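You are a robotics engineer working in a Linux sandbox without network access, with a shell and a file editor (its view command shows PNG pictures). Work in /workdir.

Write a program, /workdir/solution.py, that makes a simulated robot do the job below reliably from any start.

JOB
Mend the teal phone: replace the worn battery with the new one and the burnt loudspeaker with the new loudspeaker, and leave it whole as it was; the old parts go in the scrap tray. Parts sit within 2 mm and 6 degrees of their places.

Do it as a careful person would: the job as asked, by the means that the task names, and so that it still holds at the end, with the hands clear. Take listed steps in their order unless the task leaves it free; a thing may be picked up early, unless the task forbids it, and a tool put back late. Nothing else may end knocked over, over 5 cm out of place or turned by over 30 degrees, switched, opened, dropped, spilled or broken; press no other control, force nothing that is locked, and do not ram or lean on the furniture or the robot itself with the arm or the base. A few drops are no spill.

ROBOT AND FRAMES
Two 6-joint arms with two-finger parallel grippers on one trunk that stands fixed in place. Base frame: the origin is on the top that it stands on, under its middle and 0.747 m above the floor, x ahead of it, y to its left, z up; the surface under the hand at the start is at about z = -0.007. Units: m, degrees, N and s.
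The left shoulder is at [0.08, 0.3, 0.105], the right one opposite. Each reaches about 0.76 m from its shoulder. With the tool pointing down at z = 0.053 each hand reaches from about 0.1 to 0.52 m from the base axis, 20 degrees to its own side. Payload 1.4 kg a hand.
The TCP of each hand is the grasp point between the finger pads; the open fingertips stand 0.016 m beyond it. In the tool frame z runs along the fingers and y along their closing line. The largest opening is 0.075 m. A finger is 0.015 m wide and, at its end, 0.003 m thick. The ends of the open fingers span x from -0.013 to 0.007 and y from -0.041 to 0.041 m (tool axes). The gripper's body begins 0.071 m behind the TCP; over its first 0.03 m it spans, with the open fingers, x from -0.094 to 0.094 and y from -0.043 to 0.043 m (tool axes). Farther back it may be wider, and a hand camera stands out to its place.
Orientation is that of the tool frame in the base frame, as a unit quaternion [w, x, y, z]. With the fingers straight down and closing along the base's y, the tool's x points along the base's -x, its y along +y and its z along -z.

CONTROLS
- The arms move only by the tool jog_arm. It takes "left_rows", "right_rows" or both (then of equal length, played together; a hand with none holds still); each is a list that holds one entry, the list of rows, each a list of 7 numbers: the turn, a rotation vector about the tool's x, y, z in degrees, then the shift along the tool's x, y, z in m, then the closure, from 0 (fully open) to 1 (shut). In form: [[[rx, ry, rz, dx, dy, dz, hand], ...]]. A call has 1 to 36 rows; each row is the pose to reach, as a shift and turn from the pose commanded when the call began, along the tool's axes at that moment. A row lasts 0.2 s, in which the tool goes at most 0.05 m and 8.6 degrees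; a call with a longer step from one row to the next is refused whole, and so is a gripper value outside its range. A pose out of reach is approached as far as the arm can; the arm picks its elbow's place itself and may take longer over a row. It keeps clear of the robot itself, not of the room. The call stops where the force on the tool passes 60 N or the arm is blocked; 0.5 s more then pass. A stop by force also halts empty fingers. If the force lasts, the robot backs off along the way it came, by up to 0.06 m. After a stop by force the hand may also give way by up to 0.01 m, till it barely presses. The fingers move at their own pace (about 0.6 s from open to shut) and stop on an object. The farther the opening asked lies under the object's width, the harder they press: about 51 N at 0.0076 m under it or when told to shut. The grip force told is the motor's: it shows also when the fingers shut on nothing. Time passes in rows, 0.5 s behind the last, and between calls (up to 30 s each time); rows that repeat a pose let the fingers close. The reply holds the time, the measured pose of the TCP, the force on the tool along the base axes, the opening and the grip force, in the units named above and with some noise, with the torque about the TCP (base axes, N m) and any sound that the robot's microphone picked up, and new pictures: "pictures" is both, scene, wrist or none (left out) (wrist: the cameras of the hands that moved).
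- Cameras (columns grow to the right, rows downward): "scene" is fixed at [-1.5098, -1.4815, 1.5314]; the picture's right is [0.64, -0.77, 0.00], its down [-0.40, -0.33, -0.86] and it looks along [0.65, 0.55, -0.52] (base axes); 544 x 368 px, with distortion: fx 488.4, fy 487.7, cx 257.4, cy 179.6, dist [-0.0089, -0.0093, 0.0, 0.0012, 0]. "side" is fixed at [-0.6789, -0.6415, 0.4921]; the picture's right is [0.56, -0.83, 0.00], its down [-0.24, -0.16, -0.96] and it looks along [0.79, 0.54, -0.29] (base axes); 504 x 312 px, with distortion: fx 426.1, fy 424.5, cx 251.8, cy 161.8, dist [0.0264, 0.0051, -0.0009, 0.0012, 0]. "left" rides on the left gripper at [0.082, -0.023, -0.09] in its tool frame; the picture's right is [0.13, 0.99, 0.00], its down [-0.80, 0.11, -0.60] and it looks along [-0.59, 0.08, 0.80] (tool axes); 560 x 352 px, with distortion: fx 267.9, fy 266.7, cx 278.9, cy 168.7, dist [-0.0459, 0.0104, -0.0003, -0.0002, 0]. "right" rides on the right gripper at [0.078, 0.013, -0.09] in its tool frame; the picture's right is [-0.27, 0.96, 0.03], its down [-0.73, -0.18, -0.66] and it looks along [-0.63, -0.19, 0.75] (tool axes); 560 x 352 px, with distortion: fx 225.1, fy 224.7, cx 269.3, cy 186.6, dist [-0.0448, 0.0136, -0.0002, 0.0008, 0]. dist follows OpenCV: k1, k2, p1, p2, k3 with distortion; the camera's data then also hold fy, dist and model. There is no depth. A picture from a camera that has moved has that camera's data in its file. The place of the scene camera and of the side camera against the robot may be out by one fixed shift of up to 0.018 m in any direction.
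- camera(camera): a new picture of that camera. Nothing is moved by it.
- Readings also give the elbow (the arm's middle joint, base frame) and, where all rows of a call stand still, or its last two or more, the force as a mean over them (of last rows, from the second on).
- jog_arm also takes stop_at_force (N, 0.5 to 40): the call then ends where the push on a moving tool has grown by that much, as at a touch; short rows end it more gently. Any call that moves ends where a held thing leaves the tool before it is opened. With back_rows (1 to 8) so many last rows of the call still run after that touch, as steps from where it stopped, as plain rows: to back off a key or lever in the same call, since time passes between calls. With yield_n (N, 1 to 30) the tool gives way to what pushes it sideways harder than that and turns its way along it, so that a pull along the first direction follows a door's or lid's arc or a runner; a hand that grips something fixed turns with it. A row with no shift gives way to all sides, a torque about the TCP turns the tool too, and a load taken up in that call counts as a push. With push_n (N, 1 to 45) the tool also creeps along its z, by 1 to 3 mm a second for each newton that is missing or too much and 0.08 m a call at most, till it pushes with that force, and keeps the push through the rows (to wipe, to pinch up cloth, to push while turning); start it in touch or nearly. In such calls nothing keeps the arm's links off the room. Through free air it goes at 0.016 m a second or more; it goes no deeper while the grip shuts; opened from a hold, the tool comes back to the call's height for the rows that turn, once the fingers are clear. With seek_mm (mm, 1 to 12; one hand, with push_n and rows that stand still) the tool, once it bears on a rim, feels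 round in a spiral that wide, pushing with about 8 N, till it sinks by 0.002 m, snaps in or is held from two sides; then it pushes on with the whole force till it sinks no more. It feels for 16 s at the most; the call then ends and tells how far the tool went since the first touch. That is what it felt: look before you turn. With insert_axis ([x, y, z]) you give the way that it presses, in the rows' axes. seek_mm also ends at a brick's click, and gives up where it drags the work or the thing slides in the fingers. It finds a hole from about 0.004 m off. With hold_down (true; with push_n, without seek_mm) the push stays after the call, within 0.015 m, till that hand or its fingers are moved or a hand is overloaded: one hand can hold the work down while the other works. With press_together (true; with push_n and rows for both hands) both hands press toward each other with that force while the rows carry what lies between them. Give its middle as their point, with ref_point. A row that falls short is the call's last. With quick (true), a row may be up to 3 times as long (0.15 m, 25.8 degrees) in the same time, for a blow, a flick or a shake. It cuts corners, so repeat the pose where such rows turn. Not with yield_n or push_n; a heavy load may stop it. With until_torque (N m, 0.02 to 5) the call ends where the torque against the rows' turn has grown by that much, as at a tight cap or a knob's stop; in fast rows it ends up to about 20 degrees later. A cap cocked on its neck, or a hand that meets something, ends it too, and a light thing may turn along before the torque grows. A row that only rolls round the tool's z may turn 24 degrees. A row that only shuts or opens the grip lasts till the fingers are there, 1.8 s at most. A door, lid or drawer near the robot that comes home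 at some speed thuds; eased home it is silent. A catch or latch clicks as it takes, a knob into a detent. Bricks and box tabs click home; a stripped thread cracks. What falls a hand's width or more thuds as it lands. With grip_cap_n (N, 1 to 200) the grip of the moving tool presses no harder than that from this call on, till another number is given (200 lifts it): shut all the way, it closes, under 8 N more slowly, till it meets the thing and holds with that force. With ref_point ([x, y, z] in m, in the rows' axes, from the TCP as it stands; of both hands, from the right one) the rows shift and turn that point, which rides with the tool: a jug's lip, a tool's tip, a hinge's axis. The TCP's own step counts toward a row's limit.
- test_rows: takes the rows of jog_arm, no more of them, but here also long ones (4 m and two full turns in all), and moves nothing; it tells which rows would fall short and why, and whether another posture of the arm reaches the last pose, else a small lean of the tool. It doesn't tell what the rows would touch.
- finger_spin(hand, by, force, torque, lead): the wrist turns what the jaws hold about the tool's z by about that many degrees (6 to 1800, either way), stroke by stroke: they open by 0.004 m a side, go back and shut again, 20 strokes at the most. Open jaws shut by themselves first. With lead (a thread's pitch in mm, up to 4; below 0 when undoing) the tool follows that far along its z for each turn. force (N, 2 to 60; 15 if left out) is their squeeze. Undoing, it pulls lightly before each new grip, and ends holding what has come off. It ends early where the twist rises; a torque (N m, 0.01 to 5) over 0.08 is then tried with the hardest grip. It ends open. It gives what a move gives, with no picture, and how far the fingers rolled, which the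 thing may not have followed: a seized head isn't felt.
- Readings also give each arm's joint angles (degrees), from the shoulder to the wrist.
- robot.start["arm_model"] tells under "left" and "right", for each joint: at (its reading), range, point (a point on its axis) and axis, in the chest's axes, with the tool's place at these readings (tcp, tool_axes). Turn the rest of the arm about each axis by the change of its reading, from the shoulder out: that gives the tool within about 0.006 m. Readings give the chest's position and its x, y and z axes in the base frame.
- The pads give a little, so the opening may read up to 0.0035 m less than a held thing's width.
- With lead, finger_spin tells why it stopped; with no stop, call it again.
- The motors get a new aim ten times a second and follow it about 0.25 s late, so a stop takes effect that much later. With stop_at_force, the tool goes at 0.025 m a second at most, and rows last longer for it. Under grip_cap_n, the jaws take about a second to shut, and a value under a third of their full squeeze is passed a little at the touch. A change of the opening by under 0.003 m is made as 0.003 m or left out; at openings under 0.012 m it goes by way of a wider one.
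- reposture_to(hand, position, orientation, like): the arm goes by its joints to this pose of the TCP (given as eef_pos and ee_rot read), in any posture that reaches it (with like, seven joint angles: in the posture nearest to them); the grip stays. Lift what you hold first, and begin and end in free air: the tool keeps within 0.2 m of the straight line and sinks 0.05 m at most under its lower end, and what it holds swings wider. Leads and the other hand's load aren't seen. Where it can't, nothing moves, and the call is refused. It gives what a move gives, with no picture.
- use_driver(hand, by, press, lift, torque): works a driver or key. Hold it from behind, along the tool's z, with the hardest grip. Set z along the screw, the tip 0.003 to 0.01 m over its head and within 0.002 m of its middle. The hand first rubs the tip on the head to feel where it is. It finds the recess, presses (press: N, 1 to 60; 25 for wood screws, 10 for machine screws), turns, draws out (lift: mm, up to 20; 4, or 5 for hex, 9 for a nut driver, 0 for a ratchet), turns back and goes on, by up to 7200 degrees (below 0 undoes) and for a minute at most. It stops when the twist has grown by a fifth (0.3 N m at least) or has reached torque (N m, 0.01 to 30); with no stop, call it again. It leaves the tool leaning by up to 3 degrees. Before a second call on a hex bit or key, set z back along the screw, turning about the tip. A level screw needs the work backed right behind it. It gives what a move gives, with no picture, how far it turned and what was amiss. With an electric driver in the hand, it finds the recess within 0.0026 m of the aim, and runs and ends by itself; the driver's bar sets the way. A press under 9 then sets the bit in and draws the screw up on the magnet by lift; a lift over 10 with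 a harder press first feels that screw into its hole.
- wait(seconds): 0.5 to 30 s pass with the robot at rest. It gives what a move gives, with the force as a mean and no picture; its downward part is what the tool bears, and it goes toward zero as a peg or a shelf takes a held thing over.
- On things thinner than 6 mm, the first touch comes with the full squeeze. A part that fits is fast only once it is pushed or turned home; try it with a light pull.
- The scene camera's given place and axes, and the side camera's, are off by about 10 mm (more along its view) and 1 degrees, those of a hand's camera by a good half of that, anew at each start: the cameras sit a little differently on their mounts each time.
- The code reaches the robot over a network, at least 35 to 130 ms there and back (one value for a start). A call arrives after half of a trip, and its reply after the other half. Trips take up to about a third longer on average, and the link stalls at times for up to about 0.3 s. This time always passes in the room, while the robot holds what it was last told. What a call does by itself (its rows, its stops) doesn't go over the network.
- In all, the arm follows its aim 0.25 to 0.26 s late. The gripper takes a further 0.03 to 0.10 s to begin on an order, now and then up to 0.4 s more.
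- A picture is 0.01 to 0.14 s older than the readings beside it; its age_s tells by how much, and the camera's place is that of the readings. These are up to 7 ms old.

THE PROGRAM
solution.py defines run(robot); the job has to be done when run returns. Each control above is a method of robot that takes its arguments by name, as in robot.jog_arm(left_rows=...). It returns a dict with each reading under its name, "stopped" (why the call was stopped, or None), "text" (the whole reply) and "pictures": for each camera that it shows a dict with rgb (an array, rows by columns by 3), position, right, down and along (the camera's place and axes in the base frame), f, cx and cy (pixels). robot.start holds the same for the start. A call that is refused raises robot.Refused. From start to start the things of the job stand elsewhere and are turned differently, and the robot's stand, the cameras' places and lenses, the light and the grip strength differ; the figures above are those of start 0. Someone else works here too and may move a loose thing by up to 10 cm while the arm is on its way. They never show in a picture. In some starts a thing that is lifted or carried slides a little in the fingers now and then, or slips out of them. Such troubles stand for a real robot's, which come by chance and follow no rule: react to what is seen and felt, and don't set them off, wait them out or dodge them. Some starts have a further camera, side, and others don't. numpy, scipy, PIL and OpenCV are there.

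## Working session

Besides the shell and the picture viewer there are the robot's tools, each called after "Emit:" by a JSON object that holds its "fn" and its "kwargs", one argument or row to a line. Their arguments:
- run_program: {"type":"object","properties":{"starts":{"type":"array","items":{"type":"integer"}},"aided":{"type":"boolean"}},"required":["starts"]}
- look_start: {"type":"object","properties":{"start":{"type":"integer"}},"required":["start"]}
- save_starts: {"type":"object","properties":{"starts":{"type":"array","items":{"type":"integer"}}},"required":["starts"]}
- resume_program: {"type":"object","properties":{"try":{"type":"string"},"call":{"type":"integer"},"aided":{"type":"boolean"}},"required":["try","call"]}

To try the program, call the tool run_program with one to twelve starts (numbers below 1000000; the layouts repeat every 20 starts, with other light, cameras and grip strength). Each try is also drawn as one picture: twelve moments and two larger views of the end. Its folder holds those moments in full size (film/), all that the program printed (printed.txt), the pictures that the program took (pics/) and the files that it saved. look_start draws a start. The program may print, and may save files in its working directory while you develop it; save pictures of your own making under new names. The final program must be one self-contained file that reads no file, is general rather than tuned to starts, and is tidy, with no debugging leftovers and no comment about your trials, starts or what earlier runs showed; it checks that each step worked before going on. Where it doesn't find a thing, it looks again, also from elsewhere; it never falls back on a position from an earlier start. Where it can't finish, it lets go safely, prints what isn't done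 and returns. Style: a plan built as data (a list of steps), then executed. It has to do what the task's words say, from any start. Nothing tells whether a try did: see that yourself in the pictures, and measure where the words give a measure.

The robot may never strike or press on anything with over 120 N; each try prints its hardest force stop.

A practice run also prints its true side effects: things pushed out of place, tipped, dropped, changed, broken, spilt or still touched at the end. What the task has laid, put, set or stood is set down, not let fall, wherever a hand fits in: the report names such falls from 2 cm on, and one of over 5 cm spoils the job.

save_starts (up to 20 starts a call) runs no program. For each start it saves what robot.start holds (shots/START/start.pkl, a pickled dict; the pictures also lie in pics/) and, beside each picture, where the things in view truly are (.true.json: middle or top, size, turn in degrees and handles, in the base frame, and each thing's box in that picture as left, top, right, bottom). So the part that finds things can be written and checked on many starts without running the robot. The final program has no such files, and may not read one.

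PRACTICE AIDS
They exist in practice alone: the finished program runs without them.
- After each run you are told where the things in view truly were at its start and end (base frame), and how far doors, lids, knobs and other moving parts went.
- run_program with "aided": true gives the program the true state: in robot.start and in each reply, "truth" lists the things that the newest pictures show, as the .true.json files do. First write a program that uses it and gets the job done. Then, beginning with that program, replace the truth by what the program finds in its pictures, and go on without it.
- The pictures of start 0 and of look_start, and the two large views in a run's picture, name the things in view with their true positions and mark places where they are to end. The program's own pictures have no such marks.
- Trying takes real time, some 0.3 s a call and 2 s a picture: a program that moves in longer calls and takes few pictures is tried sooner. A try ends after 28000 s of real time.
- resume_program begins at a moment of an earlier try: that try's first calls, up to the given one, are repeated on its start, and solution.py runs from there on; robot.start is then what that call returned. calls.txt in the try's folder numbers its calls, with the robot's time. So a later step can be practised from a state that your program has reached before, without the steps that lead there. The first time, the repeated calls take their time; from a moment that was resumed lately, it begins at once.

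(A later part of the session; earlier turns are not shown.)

```bash
cd /workdir && cat dev/vis0.py dev/fingfit.py lay.py dev/mont.py dev/zr.py; python3 lay.py 0 1 2 3 5 6
```

```text
import cv2,numpy as np
from base1 import *
def pose(R=np.eye(3),p=(0,0,0)):
    T=np.eye(4);T[:3,:3]=R;T[:3,3]=p;return T
def twist(x): return pose(cv2.Rodrigues(np.radians(np.asarray(x[3:6],float)))[0],x[:3])
def tf(T,P): return P@T[:3,:3].T+T[:3,3]
inv=np.linalg.inv
class View:
    def __init__(s,pic,q=None,side=1):
        s.rgb=pic['rgb'];s.f=np.array([pic['f'],pic.get('fy',pic['f'])]);s.c=np.array([pic['cx'],pic['cy']]);s.dist=np.array(pic['dist'],float)
        U,_,V=np.linalg.svd(np.array([pic['right'],pic['down'],pic['along']]).T)
        s.T=pose(U@V,np.array(pic['position'])*1e3)
        s.img=cv2.GaussianBlur(s.rgb.astype(np.float32),(0,0),0.7)
        if q is not None:
            p,R=fk(q,side);s.tool=pose(R,p*1e3);s.mount=inv(s.tool)@s.T;s.q=q
    def project(s,P):
        x=P[...,0]/P[...,2];y=P[...,1]/P[...,2];r=x*x+y*y;k1,k2,p1,p2,k3=s.dist
        d=1+r*(k1+r*(k2+r*k3))
        return np.stack([x*d+2*p1*x*y+p2*(r+2*x*x),y*d+p1*(r+2*y*y)+2*p2*x*y],-1)*s.f+s.c
    def sample(s,uv):
        sh=uv.shape[:-1];m=uv.reshape(sh[0],-1,2).astype(np.float32)
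        return cv2.remap(s.img,m,None,cv2.INTER_LINEAR,borderMode=cv2.BORDER_REPLICATE).reshape(*sh,3)
    def inside(s,uv,m=3):
        h,w=s.rgb.shape[:2];return (uv[...,0]>m)&(uv[...,0]<w-1-m)&(uv[...,1]>m)&(uv[...,1]<h-1-m)
    def normals(s,P,T):
        uv=s.project(P);t=s.project(P+T*0.1)-uv;t/=np.linalg.norm(t,axis=-1,keepdims=True)+1e-12
        return uv,np.stack([t[...,1],-t[...,0]],-1)
    def search(s,uv,n,r):
        o=np.arange(-r-1,r+1.01,0.5);t=np.stack([-n[:,1],n[:,0]],-1)
        pr=s.sample(uv[:,None,None]+o[None,:,None,None]*n[:,None,None]+np.array([-1,0,1.])[None,None,:,None]*t[:,None,None]).mean(2)
        g=np.linalg.norm(pr[:,2:]-pr[:,:-2],axis=-1);o=o[1:-1]
        a,b,c=g[:,:-2],g[:,1:-1],g[:,2:];pk=(b>=a)&(b>c)
        off=o[1:-1]+0.25*(a-c)/np.minimum(a-2*b+c,-1e-6)
        sc=np.where(pk,b/(b+8)*np.exp(-0.5*(o[1:-1]/r)**2),0);i=sc.argmax(1);k=np.arange(len(uv))
        ok=(sc[k,i]>0)&s.inside(uv)
        return np.where(ok,off[k,i],0),np.where(ok,b[k,i],0)
def fit(view,model,x,sig,radii,x0=None):
    x=np.array(x,float);x0=x.copy() if x0 is None else x0;sig=np.array(sig,float)
    for r in radii:
        uv,n=view.normals(*model(x));off,g=view.search(uv,n,r);w0=(g/(g+6))**2
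        J=np.stack([((view.project(model(x+d*1e-3)[0])-uv)*n).sum(1)/1e-3 for d in np.eye(len(x))],1)
        dx=np.zeros(len(x))
        for sc in(r,r/2,r/4,max(.3,r/6),max(.3,r/6)):
            e=off-J@dx;w=w0/(1+(e/sc)**2)**2/0.4**2
            H=J.T@(J*w[:,None])+np.diag(sig**-2.);dx=np.linalg.solve(H,J.T@(w*off)+(x0-x)/sig**2)
        x=x+dx
    e=off-J@dx
    return x,dict(uv=uv+n*off[:,None],n=n,e=e,g=g,good=(abs(e)<0.7)&(g>3),cov=inv(H),ins=view.inside(uv))
def polyline(V,counts):
    P=[];T=[]
    for a,b,k in zip(V[:-1],V[1:],counts):
        if k==0: continue
        t=(np.arange(k)+1)/(k+1);P.append(a+t[:,None]*(b-a));T.append(np.tile((b-a)/np.linalg.norm(b-a),(k,1)))
    return np.vstack(P),np.vstack(T)
def draw(view,sets,sc=3,box=None,gam=0.7):
    im=(255*(view.rgb[...,::-1]/255.)**gam).astype(np.uint8);im=cv2.resize(im,None,fx=sc,fy=sc,interpolation=cv2.INTER_CUBIC)
    for uv,col in sets:
        for p in uv:
            if abs(p).max()<5000: cv2.circle(im,tuple(np.round(((p+.5)*sc-.5)*16).astype(int)),12,col,-1,cv2.LINE_AA,4)
    if box: im=im[int(box[1]*sc):int(box[3]*sc),int(box[0]*sc):int(box[2]*sc)]
    return im[::-1,::-1]
def fingers(V,gap):
    P,T=polyline(V,[24,9,1,3,26]);P=P+[0,gap/2,0];m=np.array([1,-1,1])
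    return np.vstack([P,P*m]),np.vstack([T,-T*m])
def fit_mount(v,V,gap):
    P,T=fingers(V,gap);M=inv(v.mount)
    gx=cv2.Sobel(cv2.GaussianBlur(v.img,(0,0),1.5),-1,1,0)/8;gy=cv2.Sobel(cv2.GaussianBlur(v.img,(0,0),1.5),-1,0,1)/8
    G=np.stack(np.meshgrid(np.arange(-14,14.1,1),np.arange(-14,14.1,1),np.arange(-15,15.1,2.5)),-1).reshape(-1,3)
    Pc=tf(M,P);_,n=v.normals(Pc,T@M[:3,:3].T);uv=v.project(Pc[None]+G[:,None]);ins=v.inside(uv)
    i=np.clip(np.round(uv[...,1]).astype(int),0,351);j=np.clip(np.round(uv[...,0]).astype(int),0,559)
    g=np.linalg.norm(gx[i,j]*n[:,0,None]+gy[i,j]*n[:,1,None],axis=-1);s=(g/(g+5)*ins).sum(1)
    def model(x):
        A=twist(x)@M;return tf(A,P),T@A[:3,:3].T
    return fit(v,model,np.r_[G[s.argmax()],0,0,0],[5,5,5,.6,.6,.6],[6,4,3,2,1.5],np.zeros(6))
FV=np.array([[6.01, 22.84, -49.0], [6.17, 7.34, -12.28], [5.94, 2.71, 14.8], [6.13, 0.0, 14.8], [-6.25, -0.72, 13.23], [-57.84, 2.87, -42.2]])
def finger_mask(v,M,gap,grow=3):
    m=np.zeros(v.rgb.shape[:2],np.uint8)
    V=np.vstack([[6,26,-64],FV,[-80,4,-66]])+[0,gap/2,0]
    for sg in(1,-1):
        uv=v.project(tf(M,V*[1,sg,1]));uv=np.vstack([uv,[uv[-1,0],600],[uv[0,0],600]])
        cv2.fillPoly(m,[np.round(uv).astype(np.int32)],1)
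    return cv2.dilate(m,np.ones((2*grow+1,2*grow+1),np.uint8))>0
def rrect(cx,cy,lx,ly,r,z,n):
    nx,ny,nc=n;P=[];T=[]
    for k in range(4):
        a=k*np.pi/2;o=np.array([np.cos(a),np.sin(a)]);t=np.array([-o[1],o[0]]);d,h,m=(lx/2,ly/2-r,ny) if k%2==0 else (ly/2,lx/2-r,nx)
        s=((np.arange(m)+.5)/m*2-1)*h;P.append(o*d+s[:,None]*t);T.append(np.tile(t,(m,1)))
        b=a+(np.arange(nc)+.5)/max(nc,1)*np.pi/2;P.append(o*(d-r)+t*h+r*np.c_[np.cos(b),np.sin(b)]);T.append(np.c_[-np.sin(b),np.cos(b)])
    P=np.vstack(P)+[cx,cy];T=np.vstack(T)
    return np.c_[P,np.full(len(P),z)],np.c_[T,np.zeros(len(P))]
def hidden(P,eye,box,margin=1):
    cx,cy,lx,ly,r,z1,z0=box;h=np.zeros(len(P),bool)
    for z in(z1,(z0+z1)/2,z0):
        t=(z-P[:,2])/(eye[2]-P[:,2]);X=P+(eye-P)*t[:,None]
        d=np.maximum(abs(X[:,:2]-[cx,cy])-[lx/2-r,ly/2-r],0);h|=(np.hypot(*d.T)<r+margin)&(t>1e-4)
    return h
def masked(v,m,uv):
    return m[np.clip(np.round(uv[:,1]).astype(int),0,m.shape[0]-1),np.clip(np.round(uv[:,0]).astype(int),0,m.shape[1]-1)]|~v.inside(uv)
def ortho(v,A,xr,yr,z,sc):
    X,Y=np.meshgrid(np.arange(xr[1],xr[0],-1/sc),np.arange(yr[1],yr[0],-1/sc),indexing='ij')
    uv=v.project(tf(A,np.stack([X,Y,X*0+z],-1))).astype(np.float32)
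    return cv2.remap(v.rgb,uv,None,cv2.INTER_CUBIC)
def vec(T): return np.r_[T[:3,3],rv(T[:3,:3])]
def coarse(v,A,P,T,span,step,dz,m=None):
    b=cv2.GaussianBlur(v.img,(0,0),1.2);gx=cv2.Sobel(b,-1,1,0)/8;gy=cv2.Sobel(b,-1,0,1)/8
    if m is not None: gx[m]=0;gy[m]=0
    Pc=tf(A,P);c=Pc.mean(0)
    G=np.stack(np.meshgrid(np.arange(-span,span+.1,step),np.arange(-span,span+.1,step),dz),-1).reshape(-1,3);G[:,:2]+=G[:,2:]*c[:2]/c[2]
    _,n=v.normals(Pc,T@A[:3,:3].T);uv=v.project(Pc[None]+G[:,None]);ins=v.inside(uv)
    i=np.clip(np.round(uv[...,1]).astype(int),0,351);j=np.clip(np.round(uv[...,0]).astype(int),0,559)
    g=np.linalg.norm(gx[i,j]*n[:,0,None]+gy[i,j]*n[:,1,None],axis=-1);s=(g/(g+5)*ins).sum(1)
    return pose(p=G[s.argmax()])@A
def bundle(views,As,geo,g,track,iters,radii,gsig,verbose=True):
    g=np.array(g,float);g0=g.copy();n=len(g)
    for it in range(iters):
        H=np.diag(np.ones(n)/gsig**2);b=(g0-g)/gsig**2;st=[]
        for i,v in enumerate(views):
            As[i],d=track(v,As[i],g,radii)
            rr=lambda g,x:((v.project(tf(As[i]@twist(x),geo(g)[0][d['ok']]))-d['uv'])*d['n']).sum(1)
            z=np.zeros(6);e=rr(g,z);w=d['g']/(d['g']+6)/(1+(e/max(.4,radii[-1]/3))**2)/0.4
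            A=np.stack([(rr(g+k*1e-3,z)-e)*1e3*w for k in np.eye(n)],1);B=np.stack([(rr(g,k*1e-3)-e)*1e3*w for k in np.eye(6)],1)
            Pj=A-B@np.linalg.lstsq(B,A,rcond=None)[0];H+=Pj.T@Pj;b-=Pj.T@(e*w);st.append(d['good'].mean())
        g=g+np.linalg.solve(H,b)
        if verbose: print(np.round(np.mean(st),2),g.round(2).tolist())
    return g
import pickle,glob
from vis0 import *
from scipy.optimize import least_squares
L=pickle.load(open('../runs/005_start0/log.pkl','rb'))
F=[e for e in L if e['tag']=='fing']
mk=lambda e:View(e['o']['pictures'][e['n']],e['q'],1 if e['n']=='left' else -1)
vl,vr=mk(F[0]),mk(F[7])
obs={'C':[(104,300),(508,306),(141,275),(490,248)],'B':[(203,201),(420,222),(196,207),(381,175)],'A':[(227,162),(389,179.5),(215,174),(352,145)],'a':[(232,164),(383,180),(220,174),(347.5,148)],'D':[(232,177),(376,195),(226.5,187),(348,160)]}
def res(x):
    r=[]
    for i,o in enumerate(obs.values()):
        for k,(v,sg) in enumerate([(vl,-1),(vl,1),(vr,-1),(vr,1)]):
            X=(x[12+3*i:15+3*i]+[0,37.6,0])*[1,sg,1]
            r+=list(v.project(tf(twist(x[6*(k//2):6*(k//2)+6])@inv(v.mount),X))-o[k])
    return np.r_[r,x[:12]/np.tile([4,4,4,.5,.5,.5],2),x[22]*3]
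r=least_squares(res,np.zeros(27));print(r.x[:12].round(1),r.x[12:].reshape(-1,3).round(1),r.fun.round(1))
V=np.array([[6.2,22.5,-49],[6.2,7.35,-12.4],[6.2,2.5,15.5],[6.4,0.2,15.5],[-6,-0.6,13.8],[-57.5,2.7,-42.2]])
groups=[]
for f in sorted(glob.glob('../shots/*/start.pkl')):
    d=pickle.load(open(f,'rb'))
    for n in('left','right'): groups.append([(View(d['pictures'][n],readq(d,n),1 if n=='left' else -1),d[n+'_finger_gap']*1e3)])
groups+=[[(mk(e),e['gap']*1e3) for e in F[:4]],[(mk(e),e['gap']*1e3) for e in F[7:11]]]
for it in range(2,6):
    H=np.eye(18)*1e-3;b=np.zeros(18);X=[];goods=[]
    for gr in groups:
        A=[];B=[];E=[];x=None
        for v,gap in gr:
            x1,d=fit_mount(v,V,gap);x=x1 if x is None else x
            goods.append(d['good'].sum()/d['ins'].sum())
            if goods[-1]<(0.45 if it<2 else 0.75): continue
            def rr(V,x): return ((v.project(tf(twist(x)@inv(v.mount),fingers(V,gap)[0]))-d['uv'])*d['n']).sum(1)
            if it<2:
                P,T=fingers(V,gap);M=twist(x)@inv(v.mount);uv,n=v.normals(tf(M,P),T@M[:3,:3].T);off,g=v.search(uv,n,8);d['uv']=uv+n*off[:,None];d['g']=g
            e=rr(V,x);w=(d['g']>4)/(1+(e/(3 if it<2 else .4))**2)/0.4
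            A.append(np.stack([(rr(V+dd.reshape(6,3)*1e-3,x)-e)*1e3*w for dd in np.eye(18)],1));B.append(np.stack([(rr(V,x+dd*1e-3)-e)*1e3*w for dd in np.eye(6)],1));E.append(e*w)
        if not A: continue
        sg=np.array([4,4,4,.5,.5,.5]);A=np.vstack(A+[np.zeros((6,18))]);B=np.vstack(B+[np.diag(1/sg)]);E=np.concatenate(E+[x/sg])
        Pj=A-B@np.linalg.lstsq(B,A,rcond=None)[0];H+=Pj.T@Pj;b-=Pj.T@E;X.append(x)
    H[17,17]+=1e5;H[2,2]+=1e5;c=np.zeros(18);c[8]=1;c[11]=-1;H+=1e4*np.outer(c,c);c=np.zeros(18);c[6]=1;c[9]=-1;H+=1e4*np.outer(c,c)
    V=V+np.linalg.solve(H,b).reshape(6,3);X=np.array(X)
    print(len(X),np.median(goods),V.round(2).tolist(),X.mean(0).round(2),X.std(0).round(2),abs(X).max(0).round(1))
print(np.sqrt(np.diag(inv(H))).round(2).reshape(6,3));print(np.round(goods,2))
for gr in groups[-2:]:
    for v,gap in gr:
        x,d=fit_mount(v,V,gap);print(gap,x.round(2),tf(twist(x)@inv(v.mount),np.array([0,0,16.])).round(2),d['e'][d['good']].std())
v,gap=groups[-2][0];x,d=fit_mount(v,V,gap)
cv2.imwrite('/tmp/a.png',draw(v,[(v.project(tf(twist(x)@inv(v.mount),fingers(V,gap)[0])),(0,0,255))]))
import json,glob,pickle,numpy as np
import sys
for s in map(int,sys.argv[1:]):
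    fs=glob.glob(f'shots/{s}/pics/*.true.json')
    T={}
    for f in fs:
        for t in json.load(open(f))['things']:
            T[(t['name'],tuple(t.get('centre',t.get('top'))))]=t
    print('==',s)
    for (n,c),t in sorted(T.items()):
        if n in('scrap','shell carton'):continue
        print('  ',n,c,t['size'],t['yaw'],t.get('foot_top_z'),{k:v for k,v in t.items() if k not in('name','centre','size','yaw','foot_top_z','box','tilt')})
    try:
        d=pickle.load(open(f'shots/{s}/start.pkl','rb'))
        print('  ',d['left_eef_pos'],d['right_eef_pos'],[(k,v['rgb'].shape[:2],v['f']) for k,v in d['pictures'].items()])
    except Exception as e: print(e)
import sys,cv2,numpy as np,glob
# mont.py out cols scale rot files...
out,cols,sc,rot=sys.argv[1],int(sys.argv[2]),float(sys.argv[3]),int(sys.argv[4])
ims=[]
for f in sys.argv[5:]:
    im=cv2.imread(f)
    if rot: im=im[::-1,::-1].copy()
    im=cv2.resize(im,None,fx=sc,fy=sc,interpolation=cv2.INTER_CUBIC if sc>=1 else cv2.INTER_AREA)
    cv2.putText(im,'/'.join(f.split('/')[-3:]).replace('/pics',''),(3,14),0,0.45,(0,255,255),1)
    ims.append(im)
H=max(i.shape[0] for i in ims);W=max(i.shape[1] for i in ims)
rows=(len(ims)+cols-1)//cols
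M=np.zeros((rows*H,cols*W,3),np.uint8)
for k,i in enumerate(ims): M[k//cols*H:k//cols*H+i.shape[0],k%cols*W:k%cols*W+i.shape[1]]=i
cv2.imwrite(out,M)
import sys,cv2,numpy as np
# zr.py out cols scale gamma file:x0,y0,x1,y1 ...   (coords in the 180-rotated picture)
out,cols,sc,gam=sys.argv[1],int(sys.argv[2]),float(sys.argv[3]),float(sys.argv[4]);ims=[]
for a in sys.argv[5:]:
    f,b=a.split(':');x0,y0,x1,y1=map(int,b.split(','));im=cv2.imread(f)[::-1,::-1][y0:y1,x0:x1]
    im=(255*(im/255.)**gam).astype(np.uint8);ims.append(cv2.resize(im,None,fx=sc,fy=sc,interpolation=cv2.INTER_CUBIC))
H=max(i.shape[0] for i in ims);W=max(i.shape[1] for i in ims);rows=(len(ims)+cols-1)//cols
M=np.zeros((rows*H,cols*W,3),np.uint8)
for k,i in enumerate(ims): M[k//cols*H:k//cols*H+i.shape[0],k%cols*W:k%cols*W+i.shape[1]]=i
cv2.imwrite(out,M)
== 0
   air duster can (0.584, -0.496, 0.083) [0.056, 0.056, 0.181] -68.0 [-0.007, 0.174] {}
   back shell (0.35, 0.038, 0.029) [0.062, 0.131, 0.008] -100.0 [0.025, 0.034] {}
   battery (0.287, 0.245, 0.007) [0.05, 0.063, 0.004] 127.0 [0.005, 0.009] {}
   leaflet (0.602, -0.088, 0.116) [0.388, 0.178, 0.245] -100.0 [-0.007, 0.238] {}
   parts rest (0.295, 0.216, -0.001) [0.13, 0.1, 0.012] -71.0 [-0.007, 0.005] {}
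   phone frame (0.35, 0.038, 0.026) [0.062, 0.131, 0.005] -100.0 [0.024, 0.028] {}
   scrap tray (0.313, -0.282, 0.006) [0.151, 0.118, 0.027] -97.0 [-0.007, 0.02] {}
   [0.3996, 0.2922, 0.1176] [0.4001, -0.2923, 0.122] [('scene', (368, 544), 488.4), ('right', (352, 560), 225.1), ('left', (352, 560), 267.9), ('side', (312, 504), 426.1)]
== 1
   air duster can (0.653, -0.549, 0.085) [0.051, 0.051, 0.173] -44.0 [-0.002, 0.171] {}
   back shell (0.359, -0.029, 0.036) [0.064, 0.136, 0.009] -87.0 [0.032, 0.04] {}
   battery (0.454, 0.221, 0.013) [0.052, 0.066, 0.004] -79.0 [0.011, 0.015] {}
   leaflet (0.584, -0.111, 0.125) [0.401, 0.184, 0.253] -90.0 [-0.002, 0.252] {}
   loudspeaker (0.461, 0.158, 0.013) [0.022, 0.014, 0.004] -87.0 [0.011, 0.015] {}
   parts rest (0.455, 0.193, 0.005) [0.134, 0.094, 0.013] -82.0 [-0.002, 0.011] {}
   phone frame (0.359, -0.029, 0.033) [0.064, 0.136, 0.005] -87.0 [0.03, 0.035] {}
   scrap tray (0.387, -0.347, 0.01) [0.16, 0.119, 0.024] -80.0 [-0.002, 0.022] {}
   [0.3997, 0.2925, 0.1095] [0.4005, -0.2922, 0.1218] [('scene', (368, 544), 498.2), ('right', (352, 560), 232.1), ('left', (352, 560), 245.7), ('side', (312, 504), 421.9)]
== 2
   air duster can (0.725, -0.353, 0.088) [0.05, 0.05, 0.192] -66.0 [-0.008, 0.184] {}
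   back shell (0.337, 0.072, 0.029) [0.062, 0.132, 0.008] -77.0 [0.024, 0.033] {}
   battery (0.295, 0.229, 0.007) [0.05, 0.064, 0.004] -76.0 [0.005, 0.009] {}
   leaflet (0.515, 0.185, 0.131) [0.44, 0.202, 0.278] -78.0 [-0.008, 0.269] {}
   loudspeaker (0.298, 0.168, 0.007) [0.021, 0.014, 0.004] -78.0 [0.005, 0.009] {}
   parts rest (0.296, 0.204, -0.002) [0.13, 0.094, 0.013] -77.0 [-0.008, 0.005] {}
   phone frame (0.337, 0.072, 0.025) [0.062, 0.132, 0.005] -77.0 [0.023, 0.028] {}
   scrap tray (0.414, -0.232, 0.003) [0.158, 0.122, 0.023] -60.0 [-0.008, 0.015] {}
   [0.3886, 0.2199, 0.1394] [0.4009, -0.2925, 0.1218] [('scene', (368, 544), 469.3), ('right', (352, 560), 242.8), ('left', (352, 560), 206.0), ('side', (312, 504), 426.1)]
== 3
   air duster can (0.536, -0.464, 0.077) [0.055, 0.055, 0.169] -148.0 [-0.008, 0.162] {}
   back shell (0.269, 0.062, 0.028) [0.061, 0.129, 0.008] -98.0 [0.024, 0.032] {}
   battery (0.188, 0.252, 0.007) [0.049, 0.062, 0.004] -91.0 [0.004, 0.009] {}
   leaflet (0.527, 0.066, 0.118) [0.399, 0.183, 0.252] -103.0 [-0.008, 0.244] {}
   loudspeaker (0.209, 0.196, 0.007) [0.021, 0.013, 0.004] -67.0 [0.004, 0.009] {}
   parts rest (0.194, 0.229, -0.002) [0.133, 0.096, 0.012] -65.0 [-0.008, 0.004] {}
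   phone frame (0.269, 0.062, 0.025) [0.061, 0.129, 0.005] -98.0 [0.023, 0.027] {}
   scrap tray (0.258, -0.229, 0.005) [0.151, 0.126, 0.025] -95.0 [-0.008, 0.017] {}
   wire spool (0.469, -0.713, 0.008) [0.055, 0.055, 0.032] 82.0 [-0.008, 0.024] {}
   [0.3988, 0.2915, 0.1161] [0.3992, -0.2935, 0.1225] [('scene', (368, 544), 464.9), ('right', (352, 560), 248.3), ('left', (352, 560), 264.1), ('side', (312, 504), 412.4)]
== 5
   air duster can (0.613, -0.421, 0.078) [0.054, 0.054, 0.175] -75.0 [-0.009, 0.166] {}
   back shell (0.345, 0.073, 0.028) [0.064, 0.135, 0.009] -91.0 [0.024, 0.033] {}
   battery (0.342, 0.241, 0.005) [0.052, 0.066, 0.004] -137.0 [0.003, 0.007] {}
   leaflet (0.598, 0.115, 0.116) [0.398, 0.183, 0.252] -88.0 [-0.009, 0.242] {}
   loudspeaker (0.303, 0.191, 0.005) [0.022, 0.014, 0.004] -124.0 [0.003, 0.007] {}
   parts rest (0.325, 0.22, -0.003) [0.135, 0.098, 0.012] -124.0 [-0.009, 0.003] {}
   phone frame (0.345, 0.073, 0.025) [0.064, 0.135, 0.005] -91.0 [0.023, 0.027] {}
   scrap tray (0.36, -0.248, 0.003) [0.16, 0.123, 0.025] -94.0 [-0.009, 0.016] {}
   [0.3971, 0.2917, 0.115] [0.3995, -0.2929, 0.122] [('scene', (368, 544), 478.7), ('right', (352, 560), 224.7), ('left', (352, 560), 258.5), ('side', (312, 504), 437.4)]
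== 6
   air duster can (0.511, -0.671, 0.087) [0.054, 0.054, 0.184] -138.0 [-0.005, 0.179] {}
   back shell (0.266, -0.076, 0.031) [0.061, 0.129, 0.008] -98.0 [0.027, 0.035] {}
   battery (0.343, 0.081, 0.009) [0.049, 0.063, 0.004] 80.0 [0.007, 0.011] {}
   leaflet (0.516, 0.006, 0.134) [0.439, 0.202, 0.278] -98.0 [-0.005, 0.273] {}
   loudspeaker (0.329, 0.016, 0.009) [0.021, 0.013, 0.004] 70.0 [0.007, 0.011] {}
   parts rest (0.34, 0.053, 0.001) [0.139, 0.095, 0.012] -103.0 [-0.005, 0.007] {}
   phone frame (0.266, -0.076, 0.028) [0.061, 0.129, 0.005] -98.0 [0.026, 0.03] {}
   scrap tray (0.231, -0.387, 0.007) [0.173, 0.12, 0.023] -87.0 [-0.005, 0.018] {}
   [0.3991, 0.2918, 0.1251] [0.3984, -0.2933, 0.1221] [('scene', (368, 544), 488.4), ('right', (352, 560), 255.1), ('left', (352, 560), 256.8), ('side', (312, 504), 430.4)]
```

```bash
cd /workdir && python3 dev/mont.py pics/m.png 2 1.5 0 start0/pics/000_scene.png start0/pics/000_side.png start0/pics/000_left.png start0/pics/000_right.png; ls shots/0 shots/0/pics; cat shots/0/pics/000_left.true.json | head -c 2500; cat start0/pics/000_left.json
```

```text
shots/0:
pics
start.pkl

shots/0/pics:
000_left.json
000_left.png
000_left.true.json
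000_right.json
000_right.png
000_right.true.json
000_scene.json
000_scene.png
000_scene.true.json
000_side.json
000_side.png
000_side.true.json
{"time_s": 0.0, "things": [{"name": "phone frame", "centre": [0.35, 0.038, 0.026], "size": [0.062, 0.131, 0.005], "yaw": -100.0, "tilt": 0, "foot_top_z": [0.024, 0.028]}, {"name": "battery", "centre": [0.287, 0.245, 0.007], "size": [0.05, 0.063, 0.004], "yaw": 127.0, "tilt": 0, "foot_top_z": [0.005, 0.009], "box": [229, -22, 266, -5]}, {"name": "back shell", "centre": [0.35, 0.038, 0.029], "size": [0.062, 0.131, 0.008], "yaw": -100.0, "tilt": 0, "foot_top_z": [0.025, 0.034]}, {"name": "scrap", "top": [0.313, -0.282, -0.003], "size": [0.145, 0.112], "yaw": -97.0}, {"name": "scrap tray", "centre": [0.313, -0.282, 0.006], "size": [0.151, 0.118, 0.027], "yaw": -97.0, "tilt": 0, "foot_top_z": [-0.007, 0.02]}, {"name": "parts rest", "centre": [0.295, 0.216, -0.001], "size": [0.13, 0.1, 0.012], "yaw": -71.0, "tilt": 0, "foot_top_z": [-0.007, 0.005], "box": [111, -22, 312, 36]}, {"name": "air duster can", "centre": [0.584, -0.496, 0.083], "size": [0.056, 0.056, 0.181], "yaw": -68.0, "tilt": 0, "foot_top_z": [-0.007, 0.174]}, {"name": "leaflet", "centre": [0.602, -0.088, 0.116], "size": [0.388, 0.178, 0.245], "yaw": -100.0, "tilt": 0, "foot_top_z": [-0.007, 0.238], "box": [-21, 184, 122, 357]}, {"name": "shell carton", "centre": [0.723, 0.417, 0.077], "size": [0.159, 0.088, 0.034], "yaw": -111.0, "tilt": 0, "foot_top_z": [0.06, 0.094], "box": [281, 332, 376, 359]}, {"name": "shell carton", "centre": [0.728, 0.421, 0.044], "size": [0.159, 0.088, 0.034], "yaw": -106.0, "tilt": 0, "foot_top_z": [0.027, 0.06], "box": [282, 309, 377, 357]}, {"name": "shell carton", "centre": [0.732, 0.424, 0.01], "size": [0.159, 0.088, 0.034], "yaw": -113.0, "tilt":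 0, "foot_top_z": [-0.007, 0.027], "box": [283, 286, 377, 335]}]}{"position": [0.3181, 0.2727, 0.2083], "right": [-0.1411, 0.9899, -0.0188], "down": [0.7936, 0.1244, 0.5957], "along": [0.5919, 0.0691, -0.803], "f": 267.9, "cx": 278.9, "cy": 168.7, "fy": 266.7, "dist": [-0.0459, 0.0104, -0.0003, -0.0002, 0], "model": "radial", "age_s": 0.013}
```

View /workdir/pics/m.png

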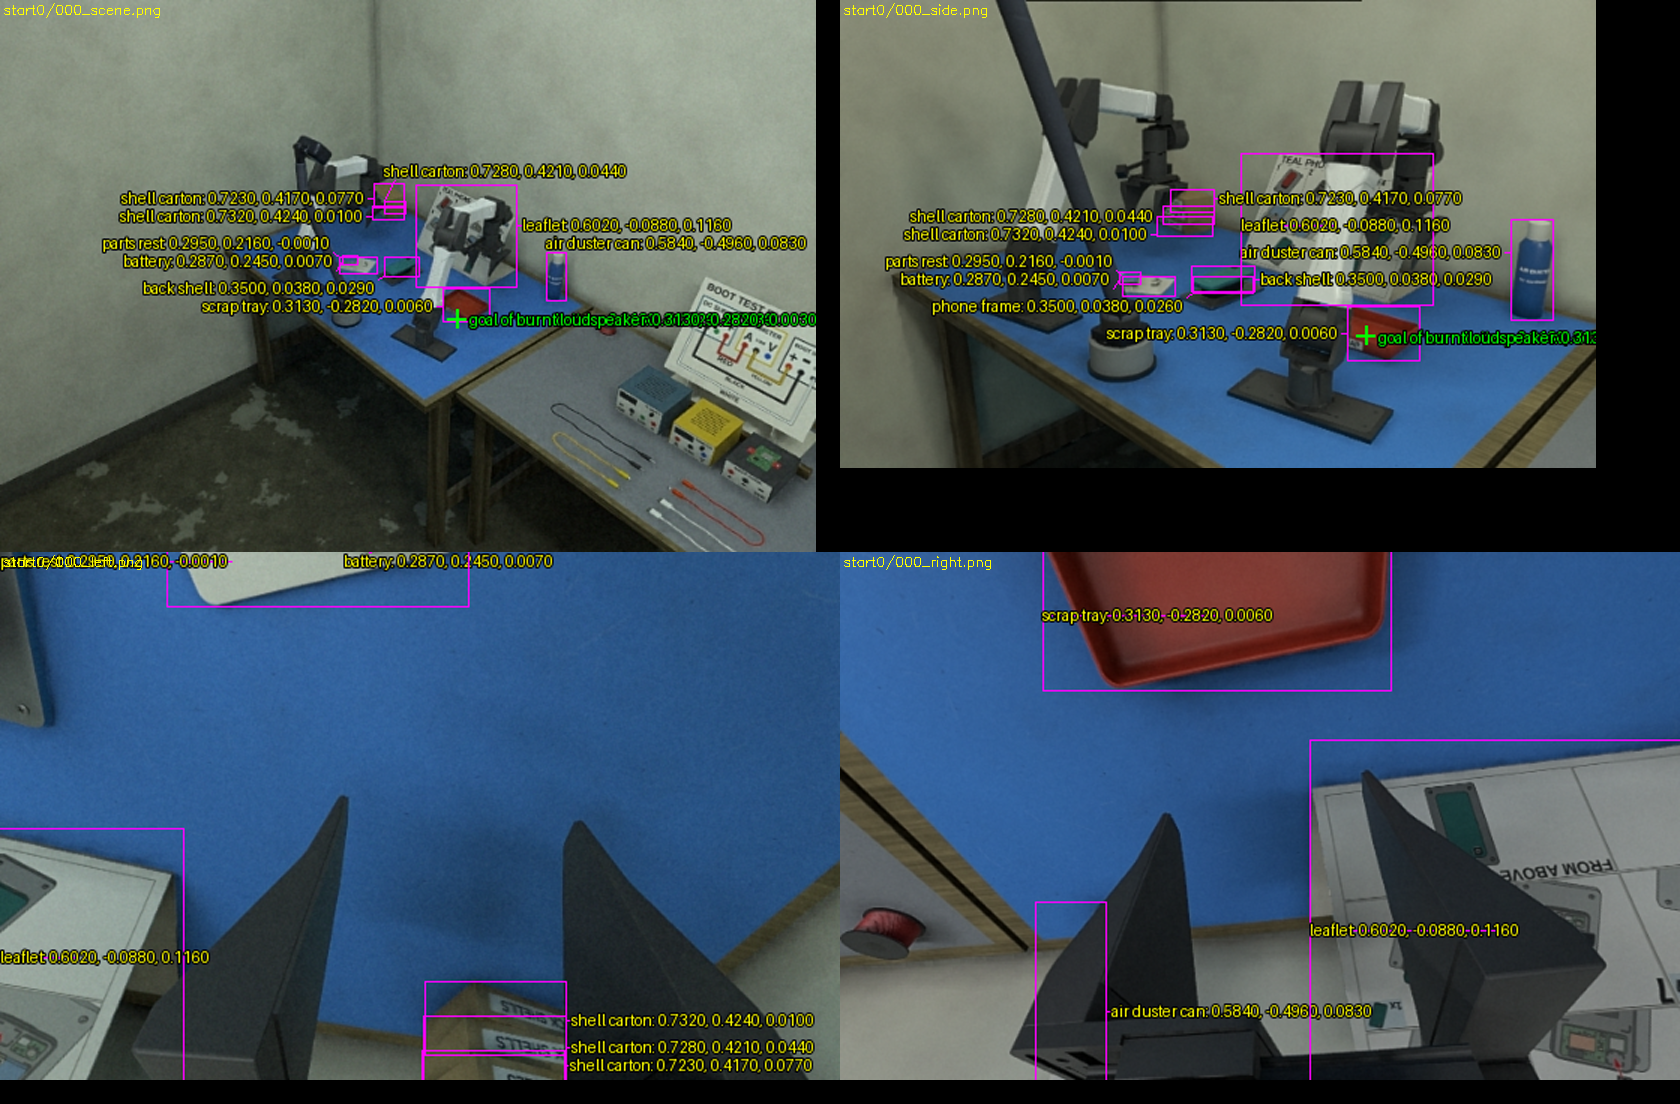

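```bash
cd /workdir && python3 - <<'E'
import pickle
for r in ('010','012','013','015'):
    L=pickle.load(open(f'runs/{r}_start0/log.pkl','rb'))
    seen=set()
    for e in L:
        o=e['o']
        if 'left_gripper_force' in o and o['left_gripper_force']>3:
            k=(round(75.2*(1-e['g']),1))
            if k not in seen: seen.add(k);print(r,'asked',k,'gap',o['left_finger_gap'],'force',o['left_gripper_force'])
print(L[-2]['o'].get('text','')[:1200])
E
python3 lay.py 0 1 2 3 5 6 7 8 9 30 11 12 13 14 15 16 17 18 19 | grep -v "^   \[" | grep -v -E "phone frame" | awk '/==/{printf "\n%s: ",$2;next}{n=$0; sub(/^ +/,"",n); split(n,a,"("); split(a[2],b,","); match(n,/\] -?[0-9.]+/); y=substr(n,RSTART+2,RLENGTH-4); printf "%s(%d,%d;%s) ",substr(a[1],1,7),b[1]*1000,b[2]*1000,y}'
```

```text
010 asked 0.0 gap 0.0608 force 50.9
012 asked 0.0 gap 0.0608 force 51.1
013 asked 0.0 gap 0.0552 force 51.2
015 asked 0.0 gap 0.0492 force 51.0
time_s: 295.9
left_eef_pos: [0.337, 0.0332, 0.0416]
left_ee_rot: [0.005, 0.095, 0.995, -0.027]
left_wrist_force: [-1.1, -0.6, 23.3]
left_ft_torque: [0.02, -0.04, 0.05]
left_finger_gap: 0.0488
left_gripper_force: 50.0
left_joint angles: [39.8, 33.1, 0.0, 80.7, 64.0, 87.8, 28.9]
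left_elbow: [0.1859, 0.1951, 0.326]
right_eef_pos: [0.4002, -0.292, 0.122]
right_ee_rot: [-0.003, 0.004, 1.0, 0.01]
right_wrist_force: [-0.1, 0.4, 0.8]
right_ft_torque: [0.0, -0.03, -0.02]
right_finger_gap: 0.0752
right_gripper_force: 0.0
right_joint angles: [0.6, 25.6, 0.0, 73.9, 80.8, 88.9, 1.1]
right_elbow: [0.1941, -0.2989, 0.3431]
left joints allow a turn about the tool's z of: [150.0, -90.0]
chest position: [0.0, -0.0, 0.1051]
chest axes: [[1.0, 0.0, 0.0003], [0.0, 1.0, 0.0], [-0.0003, 0.0, 1.0]]

0: air dus(584,-496;-68) back sh(350,38;-100) battery(287,245;127) leaflet(602,-88;-100) parts r(295,216;-71) scrap t(313,-282;-97) 
1: air dus(653,-549;-44) back sh(359,-29;-87) battery(454,221;-79) leaflet(584,-111;-90) loudspe(461,158;-87) parts r(455,193;-82) scrap t(387,-347;-80) 
2: air dus(725,-353;-66) back sh(337,72;-77) battery(295,229;-76) leaflet(515,185;-78) loudspe(298,168;-78) parts r(296,204;-77) scrap t(414,-232;-60) 
3: air dus(536,-464;-148) back sh(269,62;-98) battery(188,252;-91) leaflet(527,66;-103) loudspe(209,196;-67) parts r(194,229;-65) scrap t(258,-229;-95) wire sp(469,-713;82) 
5: air dus(613,-421;-75) back sh(345,73;-91) battery(342,241;-137) leaflet(598,115;-88) loudspe(303,191;-124) parts r(325,220;-124) scrap t(360,-248;-94) 
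6: air dus(511,-671;-138) back sh(266,-76;-98) battery(343,81;80) leaflet(516,6;-98) loudspe(329,16;70) parts r(340,53;-103) scrap t(231,-387;-87) 
7: air dus(755,-331;-87) back sh(354,109;-81) battery(269,351;121) leaflet(620,208;-83) loudspe(279,289;79) parts r(271,322;-75) scrap t(411,-192;-85) 
8: air dus(641,-308;-104) back sh(264,128;-79) battery(206,385;-49) leaflet(507,58;-86) loudspe(259,343;-50) parts r(230,369;-45) scrap t(342,-162;-79) 
9: back sh(267,-133;-104) battery(277,48;-140) leaflet(503,-95;-112) loudspe(227,14;-143) parts r(257,35;-138) scrap t(204,-437;-111) 
30: air dus(593,-508;-38) back sh(288,-25;-88) battery(227,139;145) leaflet(521,-30;-96) loudspe(265,89;-50) parts r(243,116;-54) scrap t(336,-323;-74) 
11: air dus(549,-435;-118) back sh(316,67;-99) battery(338,347;-129) leaflet(546,137;-98) loudspe(323,287;77) parts r(329,322;-104) scrap t(295,-242;-92) wire sp(506,-710;-99) 
12: air dus(766,-266;-128) back sh(334,112;-75) battery(274,350;-88) leaflet(547,186;-69) loudspe(279,293;105) parts r(278,328;-83) scrap t(444,-164;-90) 
13: air dus(586,-589;-44) back sh(343,-93;-94) battery(333,131;-74) leaflet(547,-23;-95) loudspe(338,73;106) parts r(337,108;-79) scrap t(324,-414;-95) 
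14: air dus(608,-508;-100) back sh(291,38;-93) battery(303,268;121) leaflet(530,150;-87) loudspe(341,215;132) parts r(321,248;-55) scrap t(298,-278;-86) 
15: air dus(741,-444;-32) back sh(352,58;-84) battery(263,319;-91) leaflet(571,107;-79) parts r(256,292;-96) scrap t(409,-266;-94) 
16: air dus(701,-330;-50) back sh(304,64;-79) battery(247,299;91) leaflet(529,190;-83) loudspe(242,229;-107) parts r(244,266;-92) scrap t(399,-211;-98) 
17: air dus(729,-355;-83) back sh(355,31;-76) battery(196,123;102) leaflet(592,158;-80) loudspe(200,56;86) parts r(198,92;-82) scrap t(468,-242;-61) 
18: air dus(630,-418;-104) back sh(339,40;-85) battery(321,209;-33) leaflet(547,176;-84) loudspe(361,154;-52) parts r(338,184;-45) scrap t(370,-237;-68) 
19: air dus(745,-479;-116) back sh(350,15;-81) battery(182,124;-88) leaflet(577,120;-79) loudspe(199,67;96) parts r(189,104;-79) scrap t(422,-255;-83) 
```

```bash
cd /workdir && python3 - <<'E'
import json,glob,collections,numpy as np
S=collections.defaultdict(list)
for d in sorted(glob.glob('shots/*')):
    T={}
    for f in glob.glob(d+'/pics/*.true.json'):
        for t in json.load(open(f))['things']: T[t['name']]=t
    if 'back shell' in T:
        S['L'].append(T['back shell']['size'][1]*1e3)
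        if 'battery' in T and 'parts rest' in T:
            tb=T['parts rest']['foot_top_z'][0]
            S['x'].append((T['back shell']['size'][1]*1e3,T['back shell']['size'][0]*1e3,T['battery']['size'][0]*1e3,T['battery']['size'][1]*1e3,(T['back shell']['foot_top_z'][1]-tb)*1e3,(T['battery']['foot_top_z'][1]-tb)*1e3,tb*1e3))
print(np.mean(S['L']),np.std(S['L']),min(S['L']),max(S['L']))
X=np.array(S['x'])
for i in range(1,7): print(np.polyfit(X[:,0]/131-1,X[:,i],1).round(2),X[:,i].min(),X[:,i].max(),X[:,i].std().round(2))
E
ls shots/1/pics; python3 dev/mont.py pics/m.png 3 1 1 shots/1/pics/000_left.png shots/21/pics/000_left.png shots/61/pics/000_left.png shots/11/pics/000_left.png shots/5/pics/000_left.png shots/65/pics/000_left.png; ls runs/003_start0/pics runs/005_start0/pics | head -80 | tr '\n' ' '
```

```text
130.65217391304347 3.41491225493199 126.0 136.0
[64.39 61.65] 59.0 64.0 1.7
[53.37 49.99] 48.0 52.0 1.41
[66.8  63.46] 61.0 66.0 1.77
[38.99 40.58] 39.0 42.0 1.06
[ 6.92 16.54] 16.0 17.0 0.5
[-5.11 -6.38] -10.0 0.0 2.93
000_left.json
000_left.png
000_left.true.json
000_right.json
000_right.png
000_right.true.json
000_scene.json
000_scene.png
000_scene.true.json
000_side.json
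000_side.png
000_side.true.json
runs/003_start0/pics: 000_left.json 000_left.png 000_right.json 000_right.png 000_scene.json 000_scene.png 000_side.json 000_side.png 004_right.json 004_right.png 007_right.json 007_right.png 009_right.json 009_right.png 011_right.json 011_right.png 013_right.json 013_right.png 016_right.json 016_right.png 018_left.json 018_left.png 020_left.json 020_left.png 022_left.json 022_left.png 025_left.json 025_left.png 027_left.json 027_left.png 029_left.json 029_left.png  runs/005_start0/pics: 000_left.json 000_left.png 000_right.json 000_right.png 000_scene.json 000_scene.png 000_side.json 000_side.png 006_left.json 006_left.png 007_left.json 007_left.png 008_left.json 008_left.png 009_left.json 009_left.png 010_left.json 010_left.png 012_left.json 012_left.png 013_left.json 013_left.png 014_left.json 014_left.png 015_left.json 015_left.png 016_left.json 016_left.png 017_left.json 017_left.png 018_left.json 018_left.png 020_left.json 020_left.png 021_left.json 021_left.png 023_left.json 023_left.png 024_left.json 024_left.png 025_left.json 025_left.png 026_left.json 026_left.png 027_left.json 
```

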